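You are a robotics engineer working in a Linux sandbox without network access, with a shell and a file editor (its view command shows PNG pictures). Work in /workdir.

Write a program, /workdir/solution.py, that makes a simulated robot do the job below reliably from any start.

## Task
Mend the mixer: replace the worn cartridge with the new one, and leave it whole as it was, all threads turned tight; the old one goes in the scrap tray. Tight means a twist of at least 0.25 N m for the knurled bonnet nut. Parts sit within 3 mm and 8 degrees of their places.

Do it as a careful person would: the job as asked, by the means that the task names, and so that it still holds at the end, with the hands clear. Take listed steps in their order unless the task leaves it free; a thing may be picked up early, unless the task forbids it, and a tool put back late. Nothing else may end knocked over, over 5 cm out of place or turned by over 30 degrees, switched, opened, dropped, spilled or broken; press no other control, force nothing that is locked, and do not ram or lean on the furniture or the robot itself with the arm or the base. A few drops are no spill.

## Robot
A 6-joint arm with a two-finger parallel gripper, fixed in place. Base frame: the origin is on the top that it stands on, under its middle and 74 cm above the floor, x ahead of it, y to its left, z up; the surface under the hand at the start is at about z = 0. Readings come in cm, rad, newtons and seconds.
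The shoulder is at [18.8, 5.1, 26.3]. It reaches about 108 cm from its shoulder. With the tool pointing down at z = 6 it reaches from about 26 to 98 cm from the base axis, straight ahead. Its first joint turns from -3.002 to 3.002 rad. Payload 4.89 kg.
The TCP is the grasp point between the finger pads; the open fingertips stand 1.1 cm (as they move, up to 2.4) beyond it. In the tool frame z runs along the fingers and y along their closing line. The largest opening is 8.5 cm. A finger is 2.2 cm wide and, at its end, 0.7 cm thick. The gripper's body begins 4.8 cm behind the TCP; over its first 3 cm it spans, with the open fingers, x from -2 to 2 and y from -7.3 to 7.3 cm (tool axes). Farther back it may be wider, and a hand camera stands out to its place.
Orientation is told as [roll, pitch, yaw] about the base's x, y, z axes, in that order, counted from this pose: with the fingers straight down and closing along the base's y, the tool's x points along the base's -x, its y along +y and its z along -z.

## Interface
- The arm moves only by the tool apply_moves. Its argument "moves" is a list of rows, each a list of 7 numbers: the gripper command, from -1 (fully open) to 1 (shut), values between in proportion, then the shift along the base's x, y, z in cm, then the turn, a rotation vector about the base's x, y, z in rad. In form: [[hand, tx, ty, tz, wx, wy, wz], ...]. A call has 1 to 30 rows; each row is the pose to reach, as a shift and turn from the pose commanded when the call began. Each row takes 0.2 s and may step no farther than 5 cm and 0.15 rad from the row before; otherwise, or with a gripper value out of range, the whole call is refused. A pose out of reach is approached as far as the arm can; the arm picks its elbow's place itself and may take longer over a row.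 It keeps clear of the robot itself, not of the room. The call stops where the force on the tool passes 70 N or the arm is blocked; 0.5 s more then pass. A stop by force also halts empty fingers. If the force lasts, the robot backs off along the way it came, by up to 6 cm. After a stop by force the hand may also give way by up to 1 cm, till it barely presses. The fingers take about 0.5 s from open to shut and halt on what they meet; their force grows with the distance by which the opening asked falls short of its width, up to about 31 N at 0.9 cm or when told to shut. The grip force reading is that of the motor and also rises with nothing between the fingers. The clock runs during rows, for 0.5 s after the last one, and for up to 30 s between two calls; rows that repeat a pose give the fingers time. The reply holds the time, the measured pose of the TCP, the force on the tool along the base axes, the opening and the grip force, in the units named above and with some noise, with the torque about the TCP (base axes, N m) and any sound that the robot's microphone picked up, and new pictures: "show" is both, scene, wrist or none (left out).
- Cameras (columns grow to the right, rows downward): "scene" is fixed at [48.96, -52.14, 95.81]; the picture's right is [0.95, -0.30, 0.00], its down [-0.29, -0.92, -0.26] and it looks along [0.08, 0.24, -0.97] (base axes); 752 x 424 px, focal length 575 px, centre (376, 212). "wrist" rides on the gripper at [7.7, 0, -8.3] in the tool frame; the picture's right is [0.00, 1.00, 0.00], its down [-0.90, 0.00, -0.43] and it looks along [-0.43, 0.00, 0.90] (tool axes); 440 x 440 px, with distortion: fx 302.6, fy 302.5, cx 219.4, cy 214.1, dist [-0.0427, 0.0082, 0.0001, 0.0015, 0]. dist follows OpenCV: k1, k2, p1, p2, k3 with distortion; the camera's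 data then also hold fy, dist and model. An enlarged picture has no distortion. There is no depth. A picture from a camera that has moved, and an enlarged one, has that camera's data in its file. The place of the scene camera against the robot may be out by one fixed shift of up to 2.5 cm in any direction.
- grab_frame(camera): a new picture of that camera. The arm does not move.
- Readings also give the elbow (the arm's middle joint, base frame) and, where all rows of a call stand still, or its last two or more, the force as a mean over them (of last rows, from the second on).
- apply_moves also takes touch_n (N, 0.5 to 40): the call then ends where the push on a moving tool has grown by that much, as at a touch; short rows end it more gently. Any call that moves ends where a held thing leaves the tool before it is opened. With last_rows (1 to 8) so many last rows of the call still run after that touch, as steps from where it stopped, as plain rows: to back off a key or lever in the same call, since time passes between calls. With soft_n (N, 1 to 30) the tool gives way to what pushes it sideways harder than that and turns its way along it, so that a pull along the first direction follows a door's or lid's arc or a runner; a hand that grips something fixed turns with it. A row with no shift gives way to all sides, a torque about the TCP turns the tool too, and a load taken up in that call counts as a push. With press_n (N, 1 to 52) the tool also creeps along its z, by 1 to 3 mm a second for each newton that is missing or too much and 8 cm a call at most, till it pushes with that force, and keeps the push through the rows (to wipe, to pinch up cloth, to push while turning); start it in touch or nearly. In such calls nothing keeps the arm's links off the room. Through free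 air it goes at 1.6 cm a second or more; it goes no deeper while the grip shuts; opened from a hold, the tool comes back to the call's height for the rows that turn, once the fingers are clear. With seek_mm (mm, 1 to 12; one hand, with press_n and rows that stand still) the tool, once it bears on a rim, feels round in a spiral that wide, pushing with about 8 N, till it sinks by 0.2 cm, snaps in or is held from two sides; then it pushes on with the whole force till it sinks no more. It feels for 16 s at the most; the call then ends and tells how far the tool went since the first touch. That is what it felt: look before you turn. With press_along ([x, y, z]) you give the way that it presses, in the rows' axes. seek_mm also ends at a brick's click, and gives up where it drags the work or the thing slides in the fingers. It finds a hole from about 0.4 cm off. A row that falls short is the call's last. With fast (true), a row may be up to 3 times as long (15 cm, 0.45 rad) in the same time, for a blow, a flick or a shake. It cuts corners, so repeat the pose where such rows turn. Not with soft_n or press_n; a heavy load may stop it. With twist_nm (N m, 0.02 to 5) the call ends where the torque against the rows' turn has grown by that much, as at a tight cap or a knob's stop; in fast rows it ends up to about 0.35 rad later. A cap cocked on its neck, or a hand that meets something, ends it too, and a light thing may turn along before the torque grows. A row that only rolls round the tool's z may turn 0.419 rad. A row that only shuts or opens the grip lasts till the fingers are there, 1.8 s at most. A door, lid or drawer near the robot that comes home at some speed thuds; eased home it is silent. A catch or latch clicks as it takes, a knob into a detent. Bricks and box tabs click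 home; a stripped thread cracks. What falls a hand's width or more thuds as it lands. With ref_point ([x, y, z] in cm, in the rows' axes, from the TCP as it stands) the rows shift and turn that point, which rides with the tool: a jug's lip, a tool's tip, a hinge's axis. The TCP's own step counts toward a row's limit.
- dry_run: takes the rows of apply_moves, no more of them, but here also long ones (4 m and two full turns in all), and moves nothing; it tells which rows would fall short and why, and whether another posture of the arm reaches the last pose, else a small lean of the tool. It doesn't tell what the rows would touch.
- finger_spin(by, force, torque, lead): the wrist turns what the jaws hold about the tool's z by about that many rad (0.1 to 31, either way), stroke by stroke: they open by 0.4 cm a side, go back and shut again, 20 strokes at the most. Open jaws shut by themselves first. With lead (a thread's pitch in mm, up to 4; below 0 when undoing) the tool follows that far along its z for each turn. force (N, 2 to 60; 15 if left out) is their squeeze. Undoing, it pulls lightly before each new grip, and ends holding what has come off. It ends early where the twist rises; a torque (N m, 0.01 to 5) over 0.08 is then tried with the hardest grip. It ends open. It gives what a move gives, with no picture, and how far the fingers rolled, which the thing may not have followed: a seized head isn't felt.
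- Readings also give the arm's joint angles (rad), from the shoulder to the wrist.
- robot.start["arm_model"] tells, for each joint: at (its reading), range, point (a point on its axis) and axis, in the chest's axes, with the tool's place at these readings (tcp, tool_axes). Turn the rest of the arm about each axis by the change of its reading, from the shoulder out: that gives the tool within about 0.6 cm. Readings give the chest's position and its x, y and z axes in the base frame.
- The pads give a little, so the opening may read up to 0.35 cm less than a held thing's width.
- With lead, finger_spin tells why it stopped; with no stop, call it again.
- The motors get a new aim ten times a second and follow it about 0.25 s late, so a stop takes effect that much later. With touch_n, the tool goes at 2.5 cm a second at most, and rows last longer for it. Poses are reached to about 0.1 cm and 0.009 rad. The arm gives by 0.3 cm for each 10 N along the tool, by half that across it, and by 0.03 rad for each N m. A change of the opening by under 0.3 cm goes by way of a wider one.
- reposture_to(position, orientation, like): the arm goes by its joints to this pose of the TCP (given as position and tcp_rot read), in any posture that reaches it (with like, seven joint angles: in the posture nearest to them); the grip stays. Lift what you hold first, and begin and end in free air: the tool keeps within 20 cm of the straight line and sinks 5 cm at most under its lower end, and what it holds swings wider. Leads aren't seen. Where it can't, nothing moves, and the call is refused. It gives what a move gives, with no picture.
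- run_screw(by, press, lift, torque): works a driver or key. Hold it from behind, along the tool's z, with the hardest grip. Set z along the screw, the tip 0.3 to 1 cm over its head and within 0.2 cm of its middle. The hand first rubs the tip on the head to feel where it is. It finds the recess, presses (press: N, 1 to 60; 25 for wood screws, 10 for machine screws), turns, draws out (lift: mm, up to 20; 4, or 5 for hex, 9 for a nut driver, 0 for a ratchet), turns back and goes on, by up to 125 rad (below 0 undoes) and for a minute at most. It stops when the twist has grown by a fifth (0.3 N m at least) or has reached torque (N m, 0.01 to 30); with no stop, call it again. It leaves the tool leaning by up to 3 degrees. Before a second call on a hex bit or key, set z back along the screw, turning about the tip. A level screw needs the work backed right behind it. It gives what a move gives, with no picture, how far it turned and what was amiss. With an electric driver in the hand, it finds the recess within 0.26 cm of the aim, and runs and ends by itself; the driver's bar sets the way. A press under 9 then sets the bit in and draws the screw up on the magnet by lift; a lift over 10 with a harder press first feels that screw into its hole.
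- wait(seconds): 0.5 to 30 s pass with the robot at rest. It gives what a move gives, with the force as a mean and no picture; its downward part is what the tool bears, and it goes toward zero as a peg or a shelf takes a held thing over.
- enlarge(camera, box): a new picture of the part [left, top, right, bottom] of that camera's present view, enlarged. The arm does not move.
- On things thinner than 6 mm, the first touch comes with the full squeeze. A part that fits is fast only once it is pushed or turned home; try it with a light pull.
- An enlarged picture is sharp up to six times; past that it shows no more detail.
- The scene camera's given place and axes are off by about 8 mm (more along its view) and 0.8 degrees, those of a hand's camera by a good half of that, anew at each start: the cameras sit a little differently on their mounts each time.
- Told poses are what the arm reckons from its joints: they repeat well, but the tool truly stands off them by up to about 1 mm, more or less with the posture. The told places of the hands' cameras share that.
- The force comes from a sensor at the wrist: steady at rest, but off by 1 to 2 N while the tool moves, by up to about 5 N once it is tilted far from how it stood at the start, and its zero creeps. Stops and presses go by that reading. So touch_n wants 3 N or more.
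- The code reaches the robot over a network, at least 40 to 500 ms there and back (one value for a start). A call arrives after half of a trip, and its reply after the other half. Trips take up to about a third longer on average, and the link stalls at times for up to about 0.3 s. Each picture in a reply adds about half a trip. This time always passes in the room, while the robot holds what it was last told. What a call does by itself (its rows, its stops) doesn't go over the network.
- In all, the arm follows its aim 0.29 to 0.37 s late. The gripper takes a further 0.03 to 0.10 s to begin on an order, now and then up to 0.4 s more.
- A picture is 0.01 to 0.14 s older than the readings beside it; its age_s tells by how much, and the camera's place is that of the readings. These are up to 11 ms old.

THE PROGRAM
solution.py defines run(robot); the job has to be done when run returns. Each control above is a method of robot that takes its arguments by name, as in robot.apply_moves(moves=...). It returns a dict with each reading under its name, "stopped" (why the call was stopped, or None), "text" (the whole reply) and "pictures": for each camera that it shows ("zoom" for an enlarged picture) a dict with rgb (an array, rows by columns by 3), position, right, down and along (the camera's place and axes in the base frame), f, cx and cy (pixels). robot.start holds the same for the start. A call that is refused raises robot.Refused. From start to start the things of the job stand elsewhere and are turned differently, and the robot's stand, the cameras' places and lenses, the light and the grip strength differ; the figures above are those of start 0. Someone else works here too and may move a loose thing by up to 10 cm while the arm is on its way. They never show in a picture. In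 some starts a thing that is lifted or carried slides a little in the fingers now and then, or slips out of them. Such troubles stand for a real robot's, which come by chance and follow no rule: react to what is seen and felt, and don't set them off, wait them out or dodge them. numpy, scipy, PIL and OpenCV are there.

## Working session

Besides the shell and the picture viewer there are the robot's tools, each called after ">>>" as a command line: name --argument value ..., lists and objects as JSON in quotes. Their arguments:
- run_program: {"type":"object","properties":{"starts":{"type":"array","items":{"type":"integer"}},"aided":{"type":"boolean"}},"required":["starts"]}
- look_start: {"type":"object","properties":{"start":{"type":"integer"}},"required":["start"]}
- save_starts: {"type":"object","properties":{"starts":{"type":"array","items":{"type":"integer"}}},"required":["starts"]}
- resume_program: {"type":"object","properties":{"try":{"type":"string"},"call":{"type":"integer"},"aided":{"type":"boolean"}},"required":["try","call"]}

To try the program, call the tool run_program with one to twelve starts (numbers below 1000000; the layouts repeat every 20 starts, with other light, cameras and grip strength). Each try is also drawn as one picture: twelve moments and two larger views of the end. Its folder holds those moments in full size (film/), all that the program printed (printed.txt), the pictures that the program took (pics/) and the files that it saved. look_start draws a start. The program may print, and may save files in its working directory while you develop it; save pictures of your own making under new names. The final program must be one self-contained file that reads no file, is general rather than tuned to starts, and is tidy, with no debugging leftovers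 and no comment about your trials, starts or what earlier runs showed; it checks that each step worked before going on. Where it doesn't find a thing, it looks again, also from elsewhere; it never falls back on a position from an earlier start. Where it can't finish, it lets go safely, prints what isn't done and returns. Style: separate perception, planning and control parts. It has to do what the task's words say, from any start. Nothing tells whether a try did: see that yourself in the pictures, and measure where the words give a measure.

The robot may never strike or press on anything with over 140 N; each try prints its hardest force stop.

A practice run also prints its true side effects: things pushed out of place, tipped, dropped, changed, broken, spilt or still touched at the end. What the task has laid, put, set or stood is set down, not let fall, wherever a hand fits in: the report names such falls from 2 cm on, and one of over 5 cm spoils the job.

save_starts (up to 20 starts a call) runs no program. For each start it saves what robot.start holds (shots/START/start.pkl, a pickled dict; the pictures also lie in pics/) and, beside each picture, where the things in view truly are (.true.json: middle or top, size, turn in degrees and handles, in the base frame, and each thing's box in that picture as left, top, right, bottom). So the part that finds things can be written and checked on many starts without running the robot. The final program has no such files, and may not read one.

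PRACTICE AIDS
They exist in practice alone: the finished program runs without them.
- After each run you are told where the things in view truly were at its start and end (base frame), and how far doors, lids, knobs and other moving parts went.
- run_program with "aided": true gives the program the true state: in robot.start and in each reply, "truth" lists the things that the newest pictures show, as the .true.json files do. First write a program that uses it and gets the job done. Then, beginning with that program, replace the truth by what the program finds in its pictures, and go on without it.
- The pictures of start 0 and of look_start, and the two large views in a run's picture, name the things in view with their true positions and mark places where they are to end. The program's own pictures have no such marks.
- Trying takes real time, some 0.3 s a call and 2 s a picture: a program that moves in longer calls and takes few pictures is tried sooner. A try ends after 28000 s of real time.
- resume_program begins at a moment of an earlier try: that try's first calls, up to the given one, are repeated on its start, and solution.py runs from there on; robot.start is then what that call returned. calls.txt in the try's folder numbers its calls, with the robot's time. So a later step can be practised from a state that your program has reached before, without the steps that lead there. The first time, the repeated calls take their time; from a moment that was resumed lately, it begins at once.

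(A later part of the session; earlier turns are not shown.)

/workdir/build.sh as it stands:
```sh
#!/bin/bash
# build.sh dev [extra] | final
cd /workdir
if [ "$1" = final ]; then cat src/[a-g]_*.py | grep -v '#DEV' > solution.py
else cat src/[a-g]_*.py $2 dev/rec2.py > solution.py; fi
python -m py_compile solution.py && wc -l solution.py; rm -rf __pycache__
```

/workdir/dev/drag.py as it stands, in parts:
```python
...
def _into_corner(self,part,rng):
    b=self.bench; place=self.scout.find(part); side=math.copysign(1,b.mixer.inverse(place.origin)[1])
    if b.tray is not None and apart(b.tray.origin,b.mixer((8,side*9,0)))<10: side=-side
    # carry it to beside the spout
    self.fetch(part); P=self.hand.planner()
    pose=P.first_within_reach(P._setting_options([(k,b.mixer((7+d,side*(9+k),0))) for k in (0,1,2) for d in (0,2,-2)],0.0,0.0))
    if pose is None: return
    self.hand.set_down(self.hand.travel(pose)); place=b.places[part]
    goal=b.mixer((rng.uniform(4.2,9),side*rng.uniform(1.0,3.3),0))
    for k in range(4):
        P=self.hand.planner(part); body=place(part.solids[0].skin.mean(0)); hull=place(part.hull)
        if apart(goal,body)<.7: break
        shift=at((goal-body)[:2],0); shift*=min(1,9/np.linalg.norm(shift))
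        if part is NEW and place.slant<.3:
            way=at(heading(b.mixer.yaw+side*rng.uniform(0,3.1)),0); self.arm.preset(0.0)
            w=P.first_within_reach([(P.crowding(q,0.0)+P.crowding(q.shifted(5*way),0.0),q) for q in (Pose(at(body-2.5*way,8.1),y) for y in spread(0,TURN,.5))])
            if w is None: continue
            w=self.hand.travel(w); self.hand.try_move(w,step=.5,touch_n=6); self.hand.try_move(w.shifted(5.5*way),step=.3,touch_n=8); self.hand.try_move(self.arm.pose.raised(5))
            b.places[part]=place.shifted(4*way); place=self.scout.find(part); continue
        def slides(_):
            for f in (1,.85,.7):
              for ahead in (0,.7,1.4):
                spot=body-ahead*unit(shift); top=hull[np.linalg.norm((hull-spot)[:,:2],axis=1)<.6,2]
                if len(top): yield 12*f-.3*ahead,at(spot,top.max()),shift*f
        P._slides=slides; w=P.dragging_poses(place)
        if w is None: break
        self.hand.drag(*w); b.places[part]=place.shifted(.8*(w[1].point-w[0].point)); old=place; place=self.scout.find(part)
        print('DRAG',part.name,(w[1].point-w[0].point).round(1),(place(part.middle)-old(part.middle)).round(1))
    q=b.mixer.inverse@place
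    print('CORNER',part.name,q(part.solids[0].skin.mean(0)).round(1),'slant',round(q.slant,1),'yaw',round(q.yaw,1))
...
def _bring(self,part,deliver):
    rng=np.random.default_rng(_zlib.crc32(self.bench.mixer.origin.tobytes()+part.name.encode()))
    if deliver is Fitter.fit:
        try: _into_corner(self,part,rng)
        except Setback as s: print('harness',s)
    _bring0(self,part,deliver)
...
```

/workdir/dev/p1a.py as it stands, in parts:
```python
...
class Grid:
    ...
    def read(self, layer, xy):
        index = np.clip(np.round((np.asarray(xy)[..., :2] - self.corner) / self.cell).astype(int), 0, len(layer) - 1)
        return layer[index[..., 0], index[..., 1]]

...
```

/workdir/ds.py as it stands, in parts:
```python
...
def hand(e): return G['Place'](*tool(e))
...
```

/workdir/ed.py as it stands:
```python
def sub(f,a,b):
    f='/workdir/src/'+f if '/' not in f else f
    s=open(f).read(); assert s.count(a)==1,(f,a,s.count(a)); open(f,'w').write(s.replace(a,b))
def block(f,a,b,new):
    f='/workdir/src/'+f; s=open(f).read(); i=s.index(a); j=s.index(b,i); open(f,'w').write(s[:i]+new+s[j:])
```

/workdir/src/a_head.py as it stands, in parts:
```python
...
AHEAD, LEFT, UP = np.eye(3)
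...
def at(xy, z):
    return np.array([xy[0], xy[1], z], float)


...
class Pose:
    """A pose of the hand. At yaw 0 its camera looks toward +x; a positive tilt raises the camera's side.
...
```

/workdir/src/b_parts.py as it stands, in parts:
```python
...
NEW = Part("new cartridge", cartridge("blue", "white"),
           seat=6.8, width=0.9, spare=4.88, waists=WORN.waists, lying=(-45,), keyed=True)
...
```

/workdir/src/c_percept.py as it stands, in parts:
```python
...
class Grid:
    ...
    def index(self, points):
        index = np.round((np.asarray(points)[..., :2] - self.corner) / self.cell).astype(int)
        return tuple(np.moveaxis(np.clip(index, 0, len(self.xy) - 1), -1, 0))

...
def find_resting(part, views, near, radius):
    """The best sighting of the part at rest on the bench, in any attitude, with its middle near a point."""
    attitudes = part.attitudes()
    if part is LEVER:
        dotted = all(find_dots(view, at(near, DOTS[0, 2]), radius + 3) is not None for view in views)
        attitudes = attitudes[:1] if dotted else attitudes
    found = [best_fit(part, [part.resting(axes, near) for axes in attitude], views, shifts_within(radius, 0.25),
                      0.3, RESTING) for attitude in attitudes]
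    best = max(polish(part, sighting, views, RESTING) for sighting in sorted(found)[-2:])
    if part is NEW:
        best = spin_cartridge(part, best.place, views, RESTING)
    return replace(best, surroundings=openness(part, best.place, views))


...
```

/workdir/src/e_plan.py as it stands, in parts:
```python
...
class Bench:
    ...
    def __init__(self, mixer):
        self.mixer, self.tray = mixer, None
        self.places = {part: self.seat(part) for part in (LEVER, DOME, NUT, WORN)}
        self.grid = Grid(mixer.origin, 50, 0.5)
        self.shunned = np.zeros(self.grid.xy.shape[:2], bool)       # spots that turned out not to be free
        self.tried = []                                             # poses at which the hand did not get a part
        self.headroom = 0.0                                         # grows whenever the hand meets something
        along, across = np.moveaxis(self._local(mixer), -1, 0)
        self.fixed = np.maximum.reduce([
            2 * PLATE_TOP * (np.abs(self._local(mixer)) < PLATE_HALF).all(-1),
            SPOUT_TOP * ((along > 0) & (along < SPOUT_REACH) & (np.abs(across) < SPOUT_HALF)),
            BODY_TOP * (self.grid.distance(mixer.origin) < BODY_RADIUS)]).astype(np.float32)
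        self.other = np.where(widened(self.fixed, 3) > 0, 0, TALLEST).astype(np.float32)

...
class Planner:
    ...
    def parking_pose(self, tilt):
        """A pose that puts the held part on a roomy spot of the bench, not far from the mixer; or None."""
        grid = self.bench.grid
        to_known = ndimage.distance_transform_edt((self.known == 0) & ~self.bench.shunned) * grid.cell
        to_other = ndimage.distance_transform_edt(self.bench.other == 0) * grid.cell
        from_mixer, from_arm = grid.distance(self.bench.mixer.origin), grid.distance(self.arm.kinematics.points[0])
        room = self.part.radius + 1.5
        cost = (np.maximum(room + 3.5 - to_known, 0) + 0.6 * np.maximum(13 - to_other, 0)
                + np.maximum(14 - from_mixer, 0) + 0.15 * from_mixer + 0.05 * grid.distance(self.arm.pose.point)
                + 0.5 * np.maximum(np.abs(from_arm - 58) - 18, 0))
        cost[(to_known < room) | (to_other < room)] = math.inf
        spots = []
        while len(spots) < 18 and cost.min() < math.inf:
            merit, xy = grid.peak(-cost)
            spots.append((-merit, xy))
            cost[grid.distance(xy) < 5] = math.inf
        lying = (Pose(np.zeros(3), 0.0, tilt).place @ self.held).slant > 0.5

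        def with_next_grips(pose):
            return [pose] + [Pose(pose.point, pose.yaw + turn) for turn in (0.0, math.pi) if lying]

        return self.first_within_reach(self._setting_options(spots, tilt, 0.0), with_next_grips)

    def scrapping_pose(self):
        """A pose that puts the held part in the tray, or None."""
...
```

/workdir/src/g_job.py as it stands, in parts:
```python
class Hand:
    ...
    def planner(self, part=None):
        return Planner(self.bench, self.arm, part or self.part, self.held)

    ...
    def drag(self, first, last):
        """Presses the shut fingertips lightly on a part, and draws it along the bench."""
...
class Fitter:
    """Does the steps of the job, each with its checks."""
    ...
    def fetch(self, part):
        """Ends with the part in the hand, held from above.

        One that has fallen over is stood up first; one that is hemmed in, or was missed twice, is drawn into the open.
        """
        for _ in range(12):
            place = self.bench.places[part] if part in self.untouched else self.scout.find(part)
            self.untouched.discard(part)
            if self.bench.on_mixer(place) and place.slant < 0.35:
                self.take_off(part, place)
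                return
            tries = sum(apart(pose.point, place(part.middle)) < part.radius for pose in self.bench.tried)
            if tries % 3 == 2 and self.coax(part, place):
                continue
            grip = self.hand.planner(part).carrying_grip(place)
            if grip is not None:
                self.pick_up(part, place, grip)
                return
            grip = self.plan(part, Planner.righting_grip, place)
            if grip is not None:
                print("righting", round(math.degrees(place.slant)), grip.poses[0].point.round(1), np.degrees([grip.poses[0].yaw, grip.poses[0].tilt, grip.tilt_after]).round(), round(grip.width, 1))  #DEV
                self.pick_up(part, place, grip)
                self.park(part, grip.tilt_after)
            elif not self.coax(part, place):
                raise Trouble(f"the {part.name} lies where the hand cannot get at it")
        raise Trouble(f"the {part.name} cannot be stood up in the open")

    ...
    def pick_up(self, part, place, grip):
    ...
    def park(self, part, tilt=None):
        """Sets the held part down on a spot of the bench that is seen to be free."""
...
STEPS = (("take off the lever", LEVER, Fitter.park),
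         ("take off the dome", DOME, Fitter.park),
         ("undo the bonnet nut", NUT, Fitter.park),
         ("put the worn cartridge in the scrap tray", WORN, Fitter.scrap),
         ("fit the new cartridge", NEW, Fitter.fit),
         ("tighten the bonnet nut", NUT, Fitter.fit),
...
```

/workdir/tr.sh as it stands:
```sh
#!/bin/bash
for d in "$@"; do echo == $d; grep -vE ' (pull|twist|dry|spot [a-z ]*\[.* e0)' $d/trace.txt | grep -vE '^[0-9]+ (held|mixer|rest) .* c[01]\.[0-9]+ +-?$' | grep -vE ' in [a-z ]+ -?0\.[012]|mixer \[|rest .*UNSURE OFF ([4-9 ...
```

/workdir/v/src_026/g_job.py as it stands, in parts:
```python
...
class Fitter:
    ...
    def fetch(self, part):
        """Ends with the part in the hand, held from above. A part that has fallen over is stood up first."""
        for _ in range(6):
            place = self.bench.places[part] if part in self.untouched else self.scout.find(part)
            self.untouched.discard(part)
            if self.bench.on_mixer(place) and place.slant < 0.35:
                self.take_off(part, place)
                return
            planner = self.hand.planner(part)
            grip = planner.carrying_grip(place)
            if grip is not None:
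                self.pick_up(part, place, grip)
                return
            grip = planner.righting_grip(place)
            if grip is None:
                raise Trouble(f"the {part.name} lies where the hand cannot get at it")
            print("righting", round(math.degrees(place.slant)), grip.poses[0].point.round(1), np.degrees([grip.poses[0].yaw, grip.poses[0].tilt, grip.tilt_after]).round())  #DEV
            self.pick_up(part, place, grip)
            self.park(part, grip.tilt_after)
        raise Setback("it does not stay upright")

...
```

```bash
cd /workdir; for s in 0 1 4 6 8; do ./tr.sh runs/047_start$s | grep -v "drag from\|drag to\|DRAG" | cut -c1-110| head -30; done;  ./tr.sh runs/047_start3 | sed -n '/CORNER/,$p' | head -30
```

```text
== runs/047_start0
113 nut: it slipped .
136 righting 179 [ 69.4 -46.8 2.7] [ 40. -30. 60.] 4.6
163 righting 90 [ 56.9 -55.7 3.6] [ 41. -20. 50.] 4.6
258 harness the fingers shut to 0.0 cm and not to 0.9 cm
404 CORNER nut [ 6.2 -4.2 1. ] slant 0.1 yaw 1.3
411 righting 4 [ 51.3 -38.4 3.1] [205. 30. 30.] 4.6
451 nut: it slipped .
628 CORNER dome [ 6.9 -2.4 1.3] slant 0.0 yaw 1.0
778 CORNER lever [ 6.3 -2.6 1.2] slant 0.0 yaw 1.1
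802 righting 0 [ 60.8 -40.1 3.5] [-17. 20. 20.] 1.6
809 way out [ 6. -0.5 0.3]
851 The mixer is mended.
== runs/047_start1
173 harness the fingers shut to 0.0 cm and not to 0.9 cm
281 CORNER nut [ 7.7 -3.1 0.9] slant 0.0 yaw -2.2
289 righting 0 [ 19.3 -55.2 3.1] [157. 30. 30.] 4.6
297 way out [-1. 0.1 0.3]
496 CORNER dome [6.9 4.3 1.3] slant 0.0 yaw -0.0
503 righting 0 [ 26.8 -59.3 2.6] [-35. 20. 20.] 5.1
546 in dome 0.74 []
658 CORNER lever [ 6. -3.9 1.2] slant 0.0 yaw 0.4
731 The mixer is mended.
== runs/047_start4
212 rest new c [ 35.41 -34.34 1.84] yaw -115.6 sl 89.8 e0.22 c0.55 UNSURE OFF 2.2 true [36.3, -36.7, 1.8] tilt
242 rest new c [ 43.98 -32.51 1.76] yaw 157.7 sl 90.3 e0.76 c0.94 OFF 0.3 true [42.9, -35.6, 1.9] tilt 90
242 CORNER new cartridge [ 6.1 -2. 2.1] slant 1.6 yaw -2.1
248 rest new c [ 43.96 -32.5 1.81] yaw 140.9 sl 92.5 e0.77 c0.92 OFF 0.4 true [42.9, -35.6, 1.9] tilt 90
288 rest new c [ 43.98 -32.58 1.75] yaw -19.1 sl 91.1 e0.67 c0.97 OFF 0.3 true [42.9, -35.6, 1.9] tilt 90
386 righting 91 [ 38.5 -38.5 3.1] [ 72. -30. 60.] 2.4
396 held new c [-4.24 -0.06 4.02] yaw -127.1 sl 1.2 e0.78 c0.94 OFF 0.3 true [46.4, -49.0, 13.6] tilt 0
487 rest nut [ 3.811e+01 -3.483e+01 -2.000e-02] yaw -2.8 sl 0.7 e0.25 c0.43 UNSURE OFF 1.1 true [37.1, -34.3, 
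516 rest nut [ 37.68 -34.78 2.35] yaw 90.1 sl 91.1 e0.15 c0.54 UNSURE OFF 2.1 true [37.1, -34.4, 0.8] tilt 0
545 rest nut [ 37.81 -34.76 2.31] yaw 83.6 sl 90.0 e0.13 c0.51 UNSURE OFF 2.1 true [37.2, -34.4, 0.8] tilt 0
574 rest nut [ 37.77 -34.72 2.27] yaw 82.2 sl 90.1 e0.13 c0.53 UNSURE OFF 2.1 true [37.1, -34.3, 0.8] tilt 0
588 CORNER nut [ 5.3 -8.3 0.9] slant 0.0 yaw -2.9
731 CORNER dome [ 7. -1.6 1.3] slant 0.0 yaw -0.5
898 CORNER lever [ 6.7 -7.6 1.2] slant 0.0 yaw 1.1
920 righting 0 [ 37.5 -35.6 2.8] [181. 20. 20.] 3.8
928 way out [-1.6 1.1 0.3]
970 The mixer is mended.
== runs/047_start6
110 spot refused [ 49.5 -45.2 2.5]
209 rest new c [ 58.03 -33.91 1.67] yaw -165.5 sl 89.5 e0.33 c0.62 UNSURE OFF 3.4 true [58.0, -34.0, 1.8] tilt
257 CORNER new cartridge [8.5 7. 1.8] slant 1.6 yaw -1.4
264 righting 91 [ 57.7 -35.2 2.9] [109. -40. 50.] 2.4
371 rest nut [ 41.2 -30.78 2.36] yaw 90.5 sl 91.1 e0.15 c0.54 UNSURE OFF 2.1 true [40.5, -30.7, 0.8] tilt 0
400 rest nut [ 41.74 -30.64 2.31] yaw 80.4 sl 89.8 e0.15 c0.39 UNSURE OFF 2.4 true [40.6, -30.8, 0.8] tilt 0
429 rest nut [ 41.95 -30.35 2.33] yaw 82.3 sl 90.2 e0.12 c0.34 UNSURE OFF 2.6 true [40.6, -30.8, 0.8] tilt 0
458 rest nut [ 41.84 -29.96 2.31] yaw 81.1 sl 90.2 e0.16 c0.40 UNSURE OFF 2.6 true [40.6, -30.8, 0.8] tilt 0
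472 CORNER nut [ 5.3 -8.4 0.9] slant 0.0 yaw 2.9
645 CORNER dome [ 6.8 -3.6 1.3] slant 0.0 yaw -0.5
654 righting 0 [ 44.6 -31.5 2.9] [183. 50. 50.] 5.1
663 way out [-0.9 0.3 0.3]
666 dome: it is caught under the spout.
675 righting 0 [ 44.8 -31.8 2.6] [205. 30. 30.] 5.1
683 way out [ 1.2 -6.9 0.3]
785 rest lever [ 41.81 -31.66 2.47] yaw -20.8 sl 179.6 e0.53 c0.91 OFF 0.0 true [44.8, -32.8, 1.2] tilt 0
815 CORNER lever [ 6.3 -7.4 1.2] slant 0.0 yaw 1.0
823 righting 0 [ 41.3 -31.7 2.8] [181. 20. 20.] 3.8
831 way out [-1.9 0.7 0.3]
872 The mixer is mended.
== runs/047_start8
178 in new cartridge 2.9 []
253 CORNER nut [6.7 2.9 0.9] slant 0.0 yaw -2.7
415 CORNER dome [7.5 2.8 1.3] slant 0.0 yaw -0.5
423 righting 0 [ 45.8 -16.8 3. ] [ 3. 40. 40.] 5.1
430 way out [ 2. -0.2 0.3]
467 dome: it slipped .
473 rest dome [ 49.55 -33.3 2.58] yaw -147.7 sl 89.5 e0.22 c0.73 UNSURE OFF 1.7 true [49.5, -33.1, 1.2] tilt 0
500 dome: it slipped .
506 rest dome [ 51.13 -36.18 2.56] yaw 100.9 sl 89.0 e0.07 c0.02 UNSURE -
521 righting 179 [ 57.3 -29.9 2.9] [ 46. -30. 60.] 5.1
547 righting 89 [ 29.8 -32.3 3.8] [346. -20. 50.] 5.1
659 CORNER lever [ 6.4 -3.3 1.2] slant 0.0 yaw 0.3
734 The mixer is mended.
245 CORNER new cartridge [ 9.8 -4.2 1.8] slant 1.6 yaw 2.5
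252 righting 90 [ 16.6 -38.2 3.8] [290. -20. 70.] 2.4
289 righting 0 [ 6.5 -39. 7.5] [-9. 10. 10.] 0.9
326 righting 0 [ 6.4 -39. 7.5] [-9. 10. 10.] 0.9
364 righting 0 [ 6.5 -39.1 7.5] [-8. 10. 10.] 0.9
404 righting 0 [ 6.4 -39. 7.5] [-6. 10. 10.] 0.9
447 righting 0 [ 6.5 -39.1 7.5] [-5. 10. 10.] 0.9
489 righting 0 [ 6.5 -39. 7.5] [-5. 10. 10.] 0.9
531 righting 0 [ 6.4 -39.1 7.5] [-5. 10. 10.] 0.9
573 righting 0 [ 6.2 -39.3 7.5] [265. 10. 10.] 0.9
611 righting 0 [ 6.5 -39. 7.5] [-5. 10. 10.] 0.9
651 righting 0 [ 6.5 -39.1 7.5] [-4. 10. 10.] 0.9
691 righting 0 [ 6.5 -39.1 7.5] [-2. 10. 10.] 0.9
704 Stopped, since the new cartridge cannot be stood up in the open. Not done: fit the new cartridge; tighten the bonnet nut; fit 
```

View /workdir/runs/047_start3/film.png

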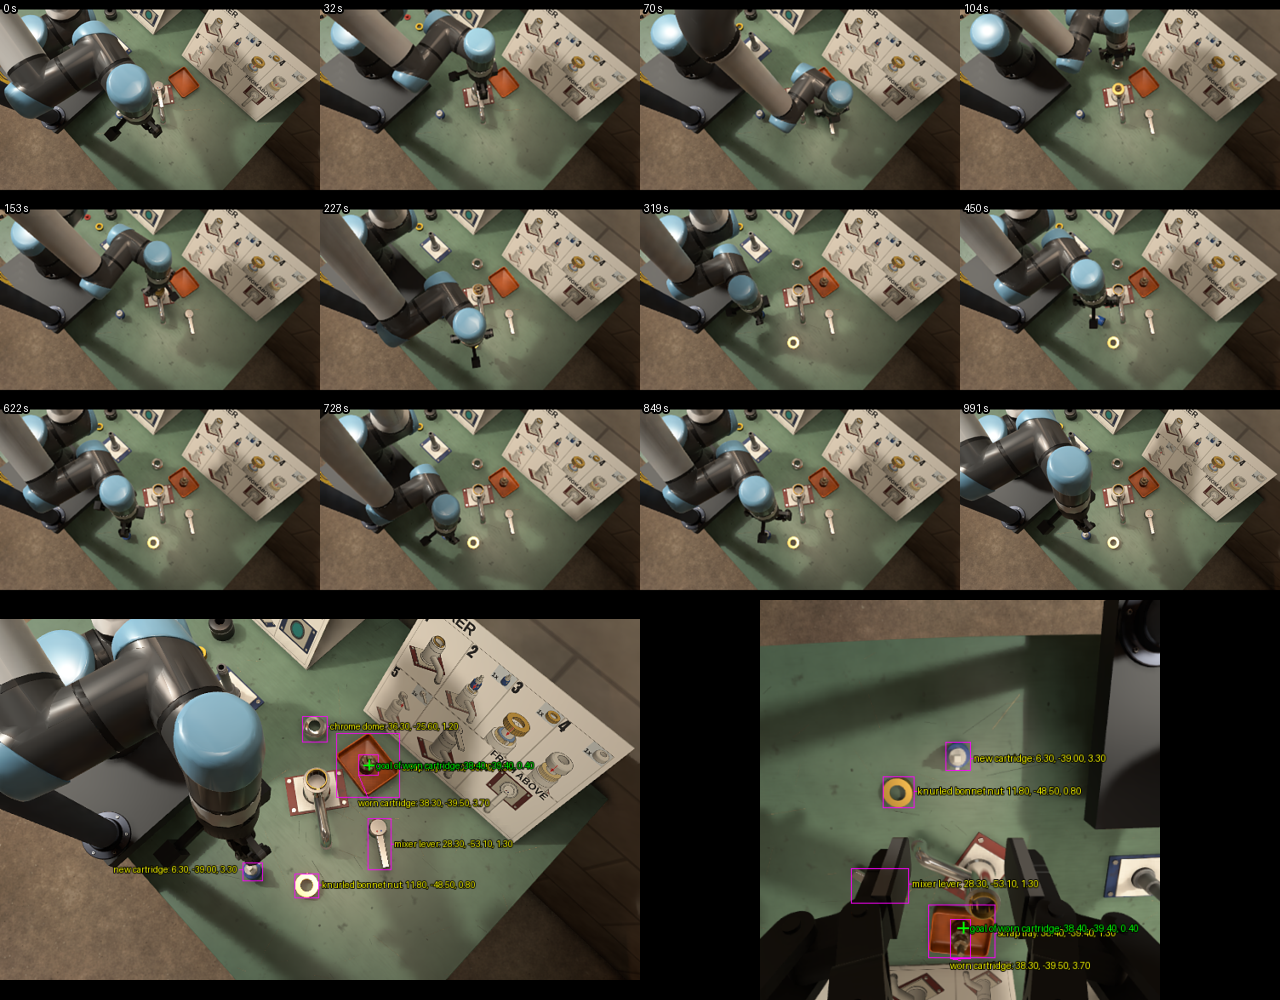

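```bash
cd /workdir && awk '$1>=275 && $1<=330' runs/047_start3/trace.txt | cut -c1-330 | head -40
```

```text
280 rest new c [  6.23 -38.98  -0.07] yaw -8.6 sl 0.2 e0.87 c0.96  
281 dry [  6.2 -39.   33. ] -0.5 0.0 would fall short: row 5, 6, 7, 8, 9, 10 (row 5: the arm would meet the robot's body; short by 1.5 cm and 0.07 rad; no clear posture reaches the last pose from here; it does with the tool turned by [-0.157, 0.209, 0.0] rad about the base axes)
282 dry [  6.2 -39.   33. ] -2.07 0.0 would fall short: row 5, 6, 7, 8, 9, 10 (row 5: the arm would meet the robot's body; short by 1.3 cm and 0.227 rad; no clear posture reaches the last pose from here; it does with the tool turned by [0.035, 0.262, 0.0] rad about the base axes)
283 dry [  6.2 -39.   33. ] -2.07 0.0 would fall short: row 5, 6, 7, 8, 9, 10 (row 5: the arm would meet the robot's body; short by 1.3 cm and 0.227 rad; no clear posture reaches the last pose from here; it does with the tool turned by [0.035, 0.262, 0.0] rad about the base axes)
284 dry [  6.2 -39.   33. ] -3.64 0.0 would fall short: row 5, 6, 7, 8, 9, 10 (row 5: the arm would meet the robot's body; short by 0.8 cm and 0.244 rad; no clear posture reaches the last pose from here; it does with the tool turned by [0.262, -0.035, 0.0] rad about the base axes)
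285 dry [  6.2 -39.   33. ] -0.5 0.0 would fall short: row 5, 6, 7, 8, 9, 10 (row 5: the arm would meet the robot's body; short by 1.5 cm and 0.07 rad; no clear posture reaches the last pose from here; it does with the tool turned by [-0.157, 0.209, 0.0] rad about the base axes)
286 dry [  6.2 -39.   33. ] -2.07 0.0 would fall short: row 5, 6, 7, 8, 9, 10 (row 5: the arm would meet the robot's body; short by 1.3 cm and 0.227 rad; no clear posture reaches the last pose from here; it does with the tool turned by [0.035, 0.262, 0.0] rad about the base axes)
287 dry [  6.2 -39.   33. ] -3.64 0.0 would fall short: row 5, 6, 7, 8, 9, 10 (row 5: the arm would meet the robot's body; short by 0.8 cm and 0.244 rad; no clear posture reaches the last pose from here; it does with the tool turned by [0.262, -0.035, 0.0] rad about the base axes)
288 dry [  5.1 -38.8  33. ] -3.64 0.17 would fall short: row 6, 7, 8, 9, 10 (row 6: the arm would meet the robot's body; short by 1.6 cm and 0.489 rad; no clear posture reaches the last pose from here; it does with the tool turned by [0.506, -0.087, 0.087] rad about the base axes)
289 righting 0 [  6.5 -39.    7.5] [-9. 10. 10.] 0.9
299 held new c [-1.04 -0.03  7.62] yaw -8.7 sl 0.2 e0.85 c0.93  
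304 dry [  6.3 -39.   33. ] 0.0 0.0 would fall short: row 6, 7, 8, 9, 10 (row 6: the arm would meet the robot's body; short by 1.3 cm and 0.035 rad; no clear posture reaches the last pose from here; it does with the tool turned by [-0.157, 0.209, 0.0] rad about the base axes)
305 dry [  6.3 -39.   33. ] -0.79 0.0 would fall short: row 6, 7, 8, 9, 10 (row 6: the arm would meet the robot's body; short by 1.0 cm and 0.14 rad; no clear posture reaches the last pose from here; it does with the tool turned by [-0.157, 0.209, 0.0] rad about the base axes)
306 dry [  6.3 -39.   33. ] 0.79 0.0 would fall short: row 5, 6, 7, 8, 9, 10 (row 5: the arm would meet the robot's body; short by 0.8 cm and 0.105 rad; no clear posture reaches the last pose from here; it does with the tool turned by [-0.157, 0.209, 0.0] rad about the base axes)
307 dry [  6.3 -39.   33. ] -1.57 0.0 would fall short: row 6, 7, 8, 9, 10 (row 6: the arm would meet the robot's body; short by 1.1 cm and 0.297 rad; no clear posture reaches the last pose from here; it does with the tool turned by [0.035, 0.262, 0.0] rad about the base axes)
308 dry [  6.3 -39.   33. ] -2.36 0.0 would fall short: row 5, 6, 7, 8, 9, 10 (row 5: the arm would meet the robot's body; short by 0.5 cm and 0.192 rad; no clear posture reaches the last pose from here; it does with the tool turned by [0.209, 0.157, 0.0] rad about the base axes)
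309 dry [  6.3 -39.   33. ] -3.93 0.0 would fall short: row 4, 5, 6, 7, 8, 9, 10 (row 4: the arm would meet the robot's body; short by 0.3 cm and 0.209 rad; no clear posture reaches the last pose from here; it does with the tool turned by [-0.157, 0.209, 0.0] rad about the base axes)
310 dry [  6.3 -39.   33. ] -3.14 0.0 would fall short: row 5, 6, 7, 8, 9, 10 (row 5: the arm would meet the robot's body; short by 1.0 cm and 0.506 rad; no clear posture reaches the last pose from here; it does with the tool turned by [0.262, -0.035, 0.0] rad about the base axes)
317 rest new c [  6.15 -38.99  -0.07] yaw -8.7 sl 0.1 e0.86 c0.94  
318 dry [  6.1 -39.   33. ] -0.79 0.0 would fall short: row 5, 6, 7, 8, 9, 10 (row 5: the arm would meet the robot's body; short by 1.3 cm and 0.087 rad; no clear posture reaches the last pose from here; it does with the tool turned by [-0.157, 0.209, 0.0] rad about the base axes)
319 dry [  6.1 -39.   33. ] -3.93 0.0 would fall short: row 5, 6, 7, 8, 9, 10 (row 5: the arm would meet the robot's body; short by 1.0 cm and 0.332 rad; no clear posture reaches the last pose from here; it does with the tool turned by [0.262, -0.035, 0.0] rad about the base axes)
320 dry [  6.1 -39.   33. ] -2.36 0.0 would fall short: row 5, 6, 7, 8, 9, 10 (row 5: the arm would meet the robot's body; short by 1.1 cm and 0.209 rad; no clear posture reaches the last pose from here; it does with the tool turned by [0.035, 0.262, 0.0] rad about the base axes)
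321 dry [  6.1 -39.   33. ] -2.36 0.0 would fall short: row 5, 6, 7, 8, 9, 10 (row 5: the arm would meet the robot's body; short by 1.1 cm and 0.209 rad; no clear posture reaches the last pose from here; it does with the tool turned by [0.035, 0.262, 0.0] rad about the base axes)
322 dry [  6.1 -39.   33. ] -0.79 0.0 would fall short: row 5, 6, 7, 8, 9, 10 (row 5: the arm would meet the robot's body; short by 1.3 cm and 0.087 rad; no clear posture reaches the last pose from here; it does with the tool turned by [-0.157, 0.209, 0.0] rad about the base axes)
323 dry [  6.1 -39.   33. ] -3.93 0.0 would fall short: row 5, 6, 7, 8, 9, 10 (row 5: the arm would meet the robot's body; short by 1.0 cm and 0.332 rad; no clear posture reaches the last pose from here; it does with the tool turned by [0.262, -0.035, 0.0] rad about the base axes)
324 dry [  6.1 -39.   33. ] -2.36 0.0 would fall short: row 5, 6, 7, 8, 9, 10 (row 5: the arm would meet the robot's body; short by 1.1 cm and 0.209 rad; no clear posture reaches the last pose from here; it does with the tool turned by [0.035, 0.262, 0.0] rad about the base axes)
325 dry [  6.3 -37.9  33. ] -5.5 0.17 would fall short: row 5, 6, 7, 8, 9, 10 (row 5: the arm would meet the robot's body; short by 1.7 cm and 0.785 rad; another posture of the arm reaches the last pose)
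326 righting 0 [  6.4 -39.    7.5] [-9. 10. 10.] 0.9
```

```bash
cd /workdir && python - <<'EOF'
from ed import *
sub('e_plan.py','''        lying = (Pose(np.zeros(3), 0.0, tilt).place @ self.held).slant > 0.5

        def with_next_grips(pose):
            return [pose] + [Pose(pose.point, pose.yaw + turn) for turn in (0.0, math.pi) if lying]
''','''
        def with_next_grips(pose):
            place = pose.place @ self.held
            over = at(place(self.part.height / 2 * UP), pose.point[2])
            return [pose] + [Pose(over, pose.yaw + turn) for turn in (0.0, math.pi) if tilt or place.slant > 0.5]
''')
sub('g_job.py','''                self.pick_up(part, place, grip)
                self.park(part, grip.tilt_after)
''','''                self.bench.shunned[self.bench.grid.index(place.origin)] |= place.slant < 0.1
                self.pick_up(part, place, grip)
                self.park(part, grip.tilt_after)
''')
sub('e_plan.py','# spots that turned out not to be free','# spots that turned out to be unfit')
sub('g_job.py','''        for _ in range(12):
''','''        for _ in range(10):
''')
s=open('dev/drag.py').read().replace("    self.fetch(part); P=self.hand.planner()\n","    try: self.fetch(part)\n    except Setback: self.fetch(part)\n    P=self.hand.planner()\n").replace("if deliver is Fitter.fit:","if part is NEW:").replace("range(4):\n        P=","range(6):\n        P=")
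s+="STEPS=STEPS[:5]\n"
open('dev/drag.py','w').write(s)
EOF
./build.sh dev dev/drag.py
```

```text
2135 solution.py
```

>>> run_program --starts '[0,1,2,3,5,7,8,9,10,11]' --aided true

```text
start 0: the program ran to its end; ended at 449 s after 270 calls; force stops 0; side effects: none; picture: runs/048_start0/film.png
truly, at the start (base frame, cm): new cartridge middle [48.0, -21.9, 3.3], turned -80.0 degrees; chrome dome middle [55.0, -31.3, 10.0], turned 10.0 degrees; mixer lever middle [55.6, -34.5, 12.8], turned 10.0 degrees; scrap tray top [75.0, -40.5, 0.4], turned 24.0 degrees
truly, at the end (base frame, cm): new cartridge middle [55.0, -31.4, 10.1], turned 10.0 degrees; knurled bonnet nut middle [62.5, -49.8, 0.8], turned 78.0 degrees; chrome dome middle [47.5, -43.8, 1.2], turned 40.0 degrees; mixer lever middle [38.6, -32.8, 1.3], turned -27.0 degrees; worn cartridge middle [75.0, -40.5, 3.7], turned 5.0 degrees; scrap tray top [75.0, -40.5, 0.4], turned 24.0 degrees; mixer leaflet middle [77.5, -11.6, 13.3], turned -46.0 degrees; scrap tray middle [75.0, -40.5, 1.3], turned 24.0 degrees
The mixer is mended. cpu 83

start 1: the program ran to its end; ended at 791 s after 423 calls; force stops 0; side effects: none; picture: runs/048_start1/film.png
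truly, at the start (base frame, cm): new cartridge middle [23.0, -72.1, 3.3], turned 137.0 degrees; chrome dome middle [26.8, -51.0, 10.0], turned -35.0 degrees; mixer lever middle [24.9, -53.7, 12.8], turned -35.0 degrees; scrap tray top [31.8, -76.5, 0.4], turned -90.0 degrees; fill valve leaflet middle [54.7, -8.0, 13.3], turned -90.0 degrees; mixer leaflet middle [53.5, -60.5, 13.3], turned -104.0 degrees; black float middle [38.3, -8.5, 2.2], turned -90.0 degrees
truly, at the end (base frame, cm): new cartridge middle [26.7, -51.1, 10.1], turned -35.0 degrees; knurled bonnet nut middle [13.3, -55.0, 0.8], turned 102.0 degrees; chrome dome middle [35.8, -40.0, 1.2], turned -35.0 degrees; mixer lever middle [13.8, -40.9, 1.3], turned -35.0 degrees; worn cartridge middle [31.9, -76.5, 3.7], turned -5.0 degrees; scrap tray top [31.8, -76.5, 0.4], turned -90.0 degrees; mixer leaflet middle [53.5, -60.5, 13.3], turned -104.0 degrees; scrap tray middle [31.8, -76.5, 1.3], turned -90.0 degrees
DRAG new cartridge [-7.8  4.5  0. ] [-8.   4.4  0.2] DRAG new cartridge [-2.3  1.4  0. ] [-2.2  1.4  0. ] CORNER new cartridge [7.9 2.4 1.8] slant 1.6 yaw 2.3 The mixer is mended. cpu 82

start 2: the program ran to its end; ended at 703 s after 378 calls; force stops 0; side effects: none; picture: runs/048_start2/film.png
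truly, at the start (base frame, cm): new cartridge middle [53.1, -23.6, 3.3], turned -84.0 degrees; chrome dome middle [44.4, -13.6, 10.0], turned 10.0 degrees; mixer lever middle [45.0, -16.8, 12.8], turned 10.0 degrees; scrap tray top [67.8, -23.3, 0.4], turned 139.0 degrees
truly, at the end (base frame, cm): new cartridge middle [44.4, -13.7, 10.1], turned 10.0 degrees; knurled bonnet nut middle [58.4, -13.5, 0.8], turned 86.0 degrees; chrome dome middle [33.9, -24.6, 1.2], turned 10.0 degrees; mixer lever middle [41.0, -35.1, 1.3], turned 10.0 degrees; worn cartridge middle [67.6, -23.9, 3.7], turned 16.0 degrees; scrap tray top [67.3, -23.9, 0.4], turned 145.0 degrees; mixer leaflet middle [66.0, 4.9, 13.3], turned -39.0 degrees; scrap tray middle [67.3, -23.9, 1.3], turned 145.0 degrees
DRAG new cartridge [-8.5 -3.   0. ] [-2.5 -0.   0. ] CORNER new cartridge [ 4.8 20.7  1.8] slant 1.6 yaw -0.6 The mixer is mended. cpu 122

start 3: the program ran to its end; ended at 866 s after 469 calls; force stops 0; side effects: none; picture: runs/048_start3/film.png
truly, at the start (base frame, cm): new cartridge middle [10.0, -31.3, 3.3], turned -26.0 degrees; chrome dome middle [26.8, -36.0, 10.0], turned -35.0 degrees; mixer lever middle [24.9, -38.7, 12.8], turned -35.0 degrees; scrap tray top [38.4, -39.4, 0.4], turned 81.0 degrees; scrap tray middle [38.4, -39.4, 1.3], turned 81.0 degrees
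truly, at the end (base frame, cm): new cartridge middle [26.7, -36.1, 10.1], turned -35.0 degrees; knurled bonnet nut middle [11.9, -48.5, 0.8], turned 46.0 degrees; chrome dome middle [36.3, -25.7, 1.2], turned -35.0 degrees; mixer lever middle [28.3, -53.0, 1.3], turned -35.0 degrees; worn cartridge middle [38.3, -39.6, 3.7], turned 55.0 degrees; scrap tray top [38.4, -39.4, 0.4], turned 81.0 degrees; scrap tray middle [38.4, -39.4, 1.3], turned 81.0 degrees; mixer leaflet middle [57.0, -50.6, 13.3], turned -89.0 degrees
DRAG new cartridge [ 6.  -6.7  0. ] [ 5.7 -6.4  0. ] DRAG new cartridge [ 0.6 -0.7  0. ] [ 0.8 -0.6  0. ] CORNER new cartridge [ 6.6 -1.7  1.8] slant 1.6 yaw -0.7 The mixer is mended. cpu 116

start 5: the program ran to its end; ended at 753 s after 435 calls; force stops 0; side effects: none; picture: runs/048_start5/film.png
truly, at the start (base frame, cm): new cartridge middle [59.0, -19.5, 3.3], turned 88.0 degrees; chrome dome middle [47.9, -10.0, 10.0], turned 10.0 degrees; mixer lever middle [48.5, -13.2, 12.8], turned 10.0 degrees; scrap tray top [69.5, -24.5, 0.4], turned -45.0 degrees; scrap tray middle [69.5, -24.5, 1.3], turned -45.0 degrees
truly, at the end (base frame, cm): new cartridge middle [48.0, -10.2, 10.1], turned 10.0 degrees; knurled bonnet nut middle [47.9, -30.0, 0.8], turned 92.0 degrees; chrome dome middle [40.4, -22.5, 1.2], turned 40.0 degrees; mixer lever middle [47.5, 4.5, 1.3], turned -20.0 degrees; worn cartridge middle [69.5, -24.6, 3.7], turned 10.0 degrees; scrap tray top [69.5, -24.5, 0.4], turned -45.0 degrees; mixer leaflet middle [79.3, -3.9, 13.3], turned -60.0 degrees; scrap tray middle [69.5, -24.5, 1.3], turned -45.0 degrees
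DRAG new cartridge [-6.1 -4.1  0. ] [ 1.8 -9.1 -0.1] DRAG new cartridge [-7.6  4.9  0. ] [-4.6  5.1  0.2] DRAG new cartridge [-3.2 -0.   0. ] [-1.4  0.1  0. ] DRAG new cartridge [-1.9 -0.1  0. ] [-0.7 -0.1 -0. ] DRAG new cartridge [-1.2 -0.   0. ] [-0.5 -0.1 -0. ] CORNER new cartridge [6.9 3.1 1.8] slant 1.6 yaw -1.7 The mixer is mended. cpu 116

start 7: the program ran to its end; ended at 728 s after 392 calls; force stops 0; side effects: none; picture: runs/048_start7/film.png
truly, at the start (base frame, cm): new cartridge middle [63.5, -15.8, 3.3], turned -74.0 degrees; chrome dome middle [55.0, -24.2, 10.0], turned 10.0 degrees; mixer lever middle [55.6, -27.4, 12.8], turned 10.0 degrees; scrap tray top [69.1, -30.8, 0.4], turned 4.0 degrees; fill valve leaflet middle [44.3, 25.9, 13.3], turned -45.0 degrees; black float middle [33.1, 14.0, 2.2], turned -45.0 degrees
truly, at the end (base frame, cm): new cartridge middle [55.0, -24.3, 10.1], turned 10.0 degrees; knurled bonnet nut middle [52.0, -10.2, 0.8], turned 114.0 degrees; chrome dome middle [49.5, -37.6, 1.2], turned 61.0 degrees; mixer lever middle [39.0, -28.3, 1.3], turned 10.0 degrees; worn cartridge middle [69.0, -30.6, 3.7], turned 10.0 degrees; scrap tray top [69.1, -30.8, 0.4], turned 4.0 degrees; scrap tray middle [69.1, -30.8, 1.3], turned 4.0 degrees; mixer leaflet middle [80.3, -7.6, 13.3], turned -41.0 degrees
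DRAG new cartridge [8.8 1.8 0. ] [2.3 0.9 0. ] DRAG new cartridge [6.9 1.  0. ] [ 2.9  0.7 -0.1] DRAG new cartridge [4.3 0.2 0. ] [-5.2 -1.2  0.1] DRAG new cartridge [8.9 1.3 0. ] [ 4.3  0.6 -0.1] CORNER new cartridge [ 4.7 -8.6  1.8] slant 1.6 yaw 1.6 The mixer is mended. cpu 155

start 8: the program ran to its end; ended at 361 s after 190 calls; force stops 0; side effects: none; picture: runs/048_start8/film.png
truly, at the start (base frame, cm): new cartridge middle [39.3, 4.2, 3.3], turned -74.0 degrees; chrome dome middle [40.9, -10.0, 10.0], turned 10.0 degrees; mixer lever middle [41.4, -13.2, 12.8], turned 10.0 degrees; scrap tray top [62.4, -24.5, 0.4], turned -45.0 degrees; fill valve leaflet middle [30.2, 40.1, 13.3], turned -45.0 degrees; black float middle [19.0, 28.1, 2.2], turned -45.0 degrees; mixer leaflet middle [67.3, 3.5, 13.3], turned -50.0 degrees; yellow lock ring middle [14.0, 21.8, 0.7], turned -45.0 degrees
truly, at the end (base frame, cm): new cartridge middle [40.9, -10.2, 10.1], turned 12.0 degrees; knurled bonnet nut middle [53.9, -15.1, 0.8], turned 116.0 degrees; chrome dome middle [49.4, -29.2, 1.2], turned 10.0 degrees; mixer lever middle [39.8, -32.6, 1.3], turned 10.0 degrees; worn cartridge middle [62.4, -24.7, 3.7], turned 10.0 degrees; scrap tray top [62.4, -24.5, 0.4], turned -45.0 degrees; mixer leaflet middle [67.3, 3.5, 13.3], turned -50.0 degrees; scrap tray middle [62.4, -24.5, 1.3], turned -45.0 degrees
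The mixer is mended. cpu 45

start 9: the program ran to its end; ended at 873 s after 434 calls; force stops 0; side effects: none; picture: runs/048_start9/film.png
truly, at the start (base frame, cm): new cartridge middle [49.7, -26.5, 3.3], turned 30.0 degrees; chrome dome middle [40.9, -10.0, 10.0], turned 10.0 degrees; mixer lever middle [41.4, -13.3, 12.8], turned 10.0 degrees; scrap tray top [54.1, -9.4, 0.4], turned -164.0 degrees; mixer leaflet middle [66.7, 5.0, 13.3], turned -46.0 degrees; scrap tray middle [54.1, -9.4, 1.3], turned -164.0 degrees
truly, at the end (base frame, cm): new cartridge middle [40.9, -10.2, 10.1], turned 10.0 degrees; knurled bonnet nut middle [27.9, -33.1, 0.8], turned 147.0 degrees; chrome dome middle [43.9, -40.1, 1.2], turned 10.0 degrees; mixer lever middle [35.8, -30.5, 1.3], turned 10.0 degrees; worn cartridge middle [54.2, -9.3, 3.7], turned 100.0 degrees; scrap tray top [54.1, -9.4, 0.4], turned -164.0 degrees; scrap tray middle [54.1, -9.4, 1.3], turned -164.0 degrees; mixer leaflet middle [66.7, 5.0, 13.3], turned -46.0 degrees
DRAG new cartridge [8.3 3.4 0. ] [0.8 0.7 0.1] DRAG new cartridge [8.4 3.2 0. ] [1.  0.7 0.1] DRAG new cartridge [8.5 3.1 0. ] [1.1 0.7 0.1] DRAG new cartridge [8.6 2.8 0. ] [ 1.1  0.7 -0. ] DRAG new cartridge [8.6 2.6 0. ] [ 0.9  0.6 -0.1] CORNER new cartridge [  6.  -13.2   1.8] slant 1.6 yaw 1.4 The mixer is mended. cpu 200

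start 10: the program ran to its end; ended at 901 s after 475 calls; force stops 0; side effects: none; picture: runs/048_start10/film.png
truly, at the start (base frame, cm): new cartridge middle [61.8, -34.1, 3.3], turned -119.0 degrees; chrome dome middle [55.0, -17.1, 10.0], turned 10.0 degrees; mixer lever middle [55.6, -20.3, 12.8], turned 10.0 degrees; scrap tray top [72.4, -27.2, 0.4], turned -113.0 degrees
truly, at the end (base frame, cm): new cartridge middle [55.0, -17.2, 10.1], turned 11.0 degrees; knurled bonnet nut middle [49.5, -4.1, 0.8], turned 120.0 degrees; chrome dome middle [49.7, -31.1, 1.2], turned 61.0 degrees; mixer lever middle [39.0, -22.6, 1.3], turned 10.0 degrees; worn cartridge middle [72.6, -27.1, 3.7], turned 10.0 degrees; scrap tray top [72.4, -27.2, 0.4], turned -113.0 degrees; mixer leaflet middle [81.6, -5.5, 13.3], turned -34.0 degrees; scrap tray middle [72.4, -27.2, 1.3], turned -113.0 degrees
DRAG new cartridge [9.  0.5 0. ] [4.5 1.9 0.3] DRAG new cartridge [ 5.3 -1.1  0. ] [ 3.  -0.4 -0. ] DRAG new cartridge [ 2.8 -0.7  0. ] [ 1.5  0.1 -0.1] DRAG new cartridge [ 1.3 -0.7  0. ] [ 1.5 -0.8  0. ] CORNER new cartridge [ 7.3 -1.9  1.8] slant 1.6 yaw 0.8 The mixer is mended. cpu 108

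start 11: the program ran to its end; ended at 563 s after 306 calls; force stops 0; side effects: none; picture: runs/048_start11/film.png
truly, at the start (base frame, cm): new cartridge middle [62.4, -36.1, 3.3], turned -23.0 degrees; chrome dome middle [51.5, -27.7, 10.0], turned 10.0 degrees; mixer lever middle [52.0, -30.9, 12.8], turned 10.0 degrees; scrap tray top [73.0, -42.2, 0.4], turned -45.0 degrees
truly, at the end (base frame, cm): new cartridge middle [51.5, -27.9, 10.1], turned 10.0 degrees; knurled bonnet nut middle [41.5, -49.7, 0.8], turned 79.0 degrees; chrome dome middle [44.0, -40.2, 1.2], turned 40.0 degrees; mixer lever middle [35.4, -31.7, 1.3], turned 10.0 degrees; worn cartridge middle [73.0, -42.1, 3.7], turned 41.0 degrees; scrap tray top [73.0, -42.2, 0.4], turned -45.0 degrees; mixer leaflet middle [72.3, -17.8, 13.3], turned -45.0 degrees; scrap tray middle [73.0, -42.2, 1.3], turned -45.0 degrees
DRAG new cartridge [-9.   0.2  0. ] [-9.   0.5  0.2] DRAG new cartridge [-0.8 -0.2  0. ] [-0.7 -0.2 -0. ] CORNER new cartridge [6.3 2.3 2. ] slant 1.6 yaw -0.3 The mixer is mended. cpu 78
```

```bash
cd /workdir; for s in 1 2 3 5 7 9 10 11; do echo = $s; ./tr.sh runs/048_start$s | sed -n '/CORNER/,$p' | cut -c1-110| head -12; done; grep -n "" runs/043_start202/calls.txt | sed -n '205,242p' | tr '\n' ';' | cut -c1-1400
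```

```text
= 1
250 CORNER new cartridge [7.9 2.4 1.8] slant 1.6 yaw 2.3
300 drag from [ 0. 0. -0.11] 0.0
303 drag to [ 0. 0. -0.36] 
349 drag from [ 0. 0. -0.09] 0.0
351 drag to [ 0. 0. -0.34] 
365 righting 92 [ 28.2 -64.6 3.1] [-88. 30. -40.] 3.5
377 held new c [1.48 0.05 2.79] yaw 154.1 sl 21.2 e0.90 c0.94 OFF 0.3 true [18.4, -70.5, 10.8] tilt 21
422 The mixer is mended.
= 2
279 CORNER new cartridge [ 4.8 20.7 1.8] slant 1.6 yaw -0.6
287 righting 92 [ 67.1 -15.6 2.7] [ 65. -10. 30.] 6.5
317 righting 89 [ 55.8 -29.4 2.9] [-55. 40. -40.] 3.5
377 The mixer is mended.
= 3
229 CORNER new cartridge [ 6.6 -1.7 1.8] slant 1.6 yaw -0.7
269 drag from [ 0. 0. -0.08] 0.0
271 drag to [ 0. 0. -0.33] 
309 drag from [0. 0. 0.25] 0.0
312 drag to [0. 0. 0.] 
320 rest new c [ 20.53 -41.16 1.64] yaw 8.6 sl 88.9 e0.67 c0.96 OFF 0.3 true [20.0, -38.0, 1.7] tilt 90
326 drag from [ 0. 0. -0.24] 0.0
329 drag to [ 0. 0. -0.49] 
336 rest new c [ 19.63 -39.83 1.76] yaw 3.1 sl 90.3 e0.74 c0.98 OFF 0.3 true [19.2, -36.6, 1.7] tilt 90
391 drag from [ 0. 0. -0.25] 0.0
394 drag to [ 0. 0. -0.5] 
402 righting 91 [ 16.1 -33.3 3.4] [270. -10. 70.] 3.5
= 5
301 CORNER new cartridge [6.9 3.1 1.8] slant 1.6 yaw -1.7
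340 drag from [0. 0. 0.06] 0.0
342 drag to [ 0. 0. -0.19] 
350 rest new c [ 53.47 -17.73 1.75] yaw -75.9 sl 91.2 e0.76 c0.96 OFF 0.4 true [53.2, -14.5, 1.9] tilt 90
351 righting 91 [ 53.5 -14.5 2.9] [185. -20. 20.] 6.5
363 held new c [-0. 3.37 1.43] yaw 4.6 sl 91.0 e0.77 c0.92 OFF 0.4 true [60.5, -16.0, 13.8] tilt 90
375 righting 90 [ 59.9 -14.4 3.3] [275. -10. 70.] 2.4
423 in new cartridge 2.74 []
434 The mixer is mended.
= 7
327 CORNER new cartridge [ 4.7 -8.6 1.8] slant 1.6 yaw 1.6
335 righting 90 [ 47.4 -31. 3.3] [100. -10. 70.] 3.5
391 The mixer is mended.
= 9
368 CORNER new cartridge [ 6. -13.2 1.8] slant 1.6 yaw 1.4
375 righting 91 [ 29. -22.2 3.1] [ 92. -30. 60.] 2.4
390 held new c [-4.37 0.01 4.09] yaw 165.5 sl 0.9 e0.77 c0.87 OFF 0.4 true [52.4, -23.6, 14.1] tilt 0
433 The mixer is mended.
= 10
261 CORNER new cartridge [ 7.3 -1.9 1.8] slant 1.6 yaw 0.8
297 drag from [0. 0. 0.18] 0.0
299 drag to [ 0. 0. -0.07] 
339 drag from [0. 0. 0.44] 0.8
341 drag to [0. 0. 0.19] 
359 drag from [0. 0. 0.38] 0.8
361 drag to [0. 0. 0.13] 
398 drag from [0. 0. 0.45] 0.8
400 drag to [0. 0. 0.2] 
410 righting 91 [ 51.4 -28. 3.4] [ 58. -40. 50.] 2.4
417 way out [-1.3 1.5 0.3]
463 in new cartridge 2.66 []
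= 11
239 CORNER new cartridge [6.3 2.3 2. ] slant 1.6 yaw -0.3
247 righting 89 [ 58.4 -34.3 3.3] [168. -20. 60.] 2.4
256 way out [ 1.6 -1.1 0.3]
294 in new cartridge 2.84 []
305 The mixer is mended.
205:205 349.4 s apply_moves;206:206 349.5 s enlarge;207:207 353.6 s dry_run;208:208 353.7 s dry_run;209:209 356.8 s apply_moves;210:210 359.0 s apply_moves;211:211 360.1 s apply_moves;212:212 361.2 s apply_moves;213:213 362.4 s apply_moves;214:214 364.1 s apply_moves;215:215 365.2 s apply_moves;216:216 366.4 s apply_moves;217:217 367.7 s apply_moves;218:218 370.1 s apply_moves;219:219 372.2 s wait;220:220 372.4 s dry_run;221:221 372.5 s dry_run;222:222 373.5 s apply_moves;223:223 373.6 s enlarge;224:224 376.0 s apply_moves;225:225 377.7 s apply_moves;226:226 377.8 s enlarge;227:227 401.1 s apply_moves;228:228 404.4 s apply_moves;229:229 404.6 s grab_frame;230:230 407.8 s apply_moves;231:231 408.0 s grab_frame;232:232 411.3 s apply_moves;233:233 411.4 s grab_frame;234:234 414.7 s apply_moves;235:235 414.8 s grab_frame;236:236 423.9 s dry_run;237:237 424.1 s dry_run;238:238 426.0 s apply_moves;239:239 426.1 s enlarge;240:240 427.9 s apply_moves;241:241 428.0 s enlarge;242:242 435.7 s apply_moves;
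```

```bash
cd /workdir && ./build.sh final && awk 'length>120' solution.py
```

```text
2034 solution.py
```

>>> run_program --starts '[202]' --aided false

```text
start 202: the program ran to its end; ended at 656 s after 398 calls; force stops 0; side effects: none; picture: runs/049_start202/film.png
truly, at the start (base frame, cm): new cartridge middle [53.2, -23.6, 3.3], turned -84.0 degrees; chrome dome middle [44.4, -13.6, 10.0], turned 10.0 degrees; mixer lever middle [45.0, -16.8, 12.8], turned 10.0 degrees; scrap tray top [67.8, -23.3, 0.4], turned 139.0 degrees; mixer leaflet middle [66.0, 4.9, 13.3], turned -39.0 degrees; scrap tray middle [67.8, -23.3, 1.3], turned 139.0 degrees
truly, at the end (base frame, cm): chrome dome middle [44.4, -13.6, 10.0], turned 12.0 degrees; mixer lever middle [45.0, -16.8, 12.8], turned 10.0 degrees; worn cartridge middle [68.0, -23.4, 3.7], turned 10.0 degrees; scrap tray top [67.8, -23.3, 0.4], turned 139.0 degrees; mixer leaflet middle [66.0, 4.9, 13.3], turned -39.0 degrees; scrap tray middle [67.8, -23.3, 1.3], turned 139.0 degrees
Setback with the nut: it slipped out of the fingers.
Setback with the dome: the fingers shut to 3.7 cm and not to 5.1 cm.
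The mixer is mended.
```

```bash
cd /workdir && ./build.sh dev dev/inj.py
```

```text
2120 solution.py
```

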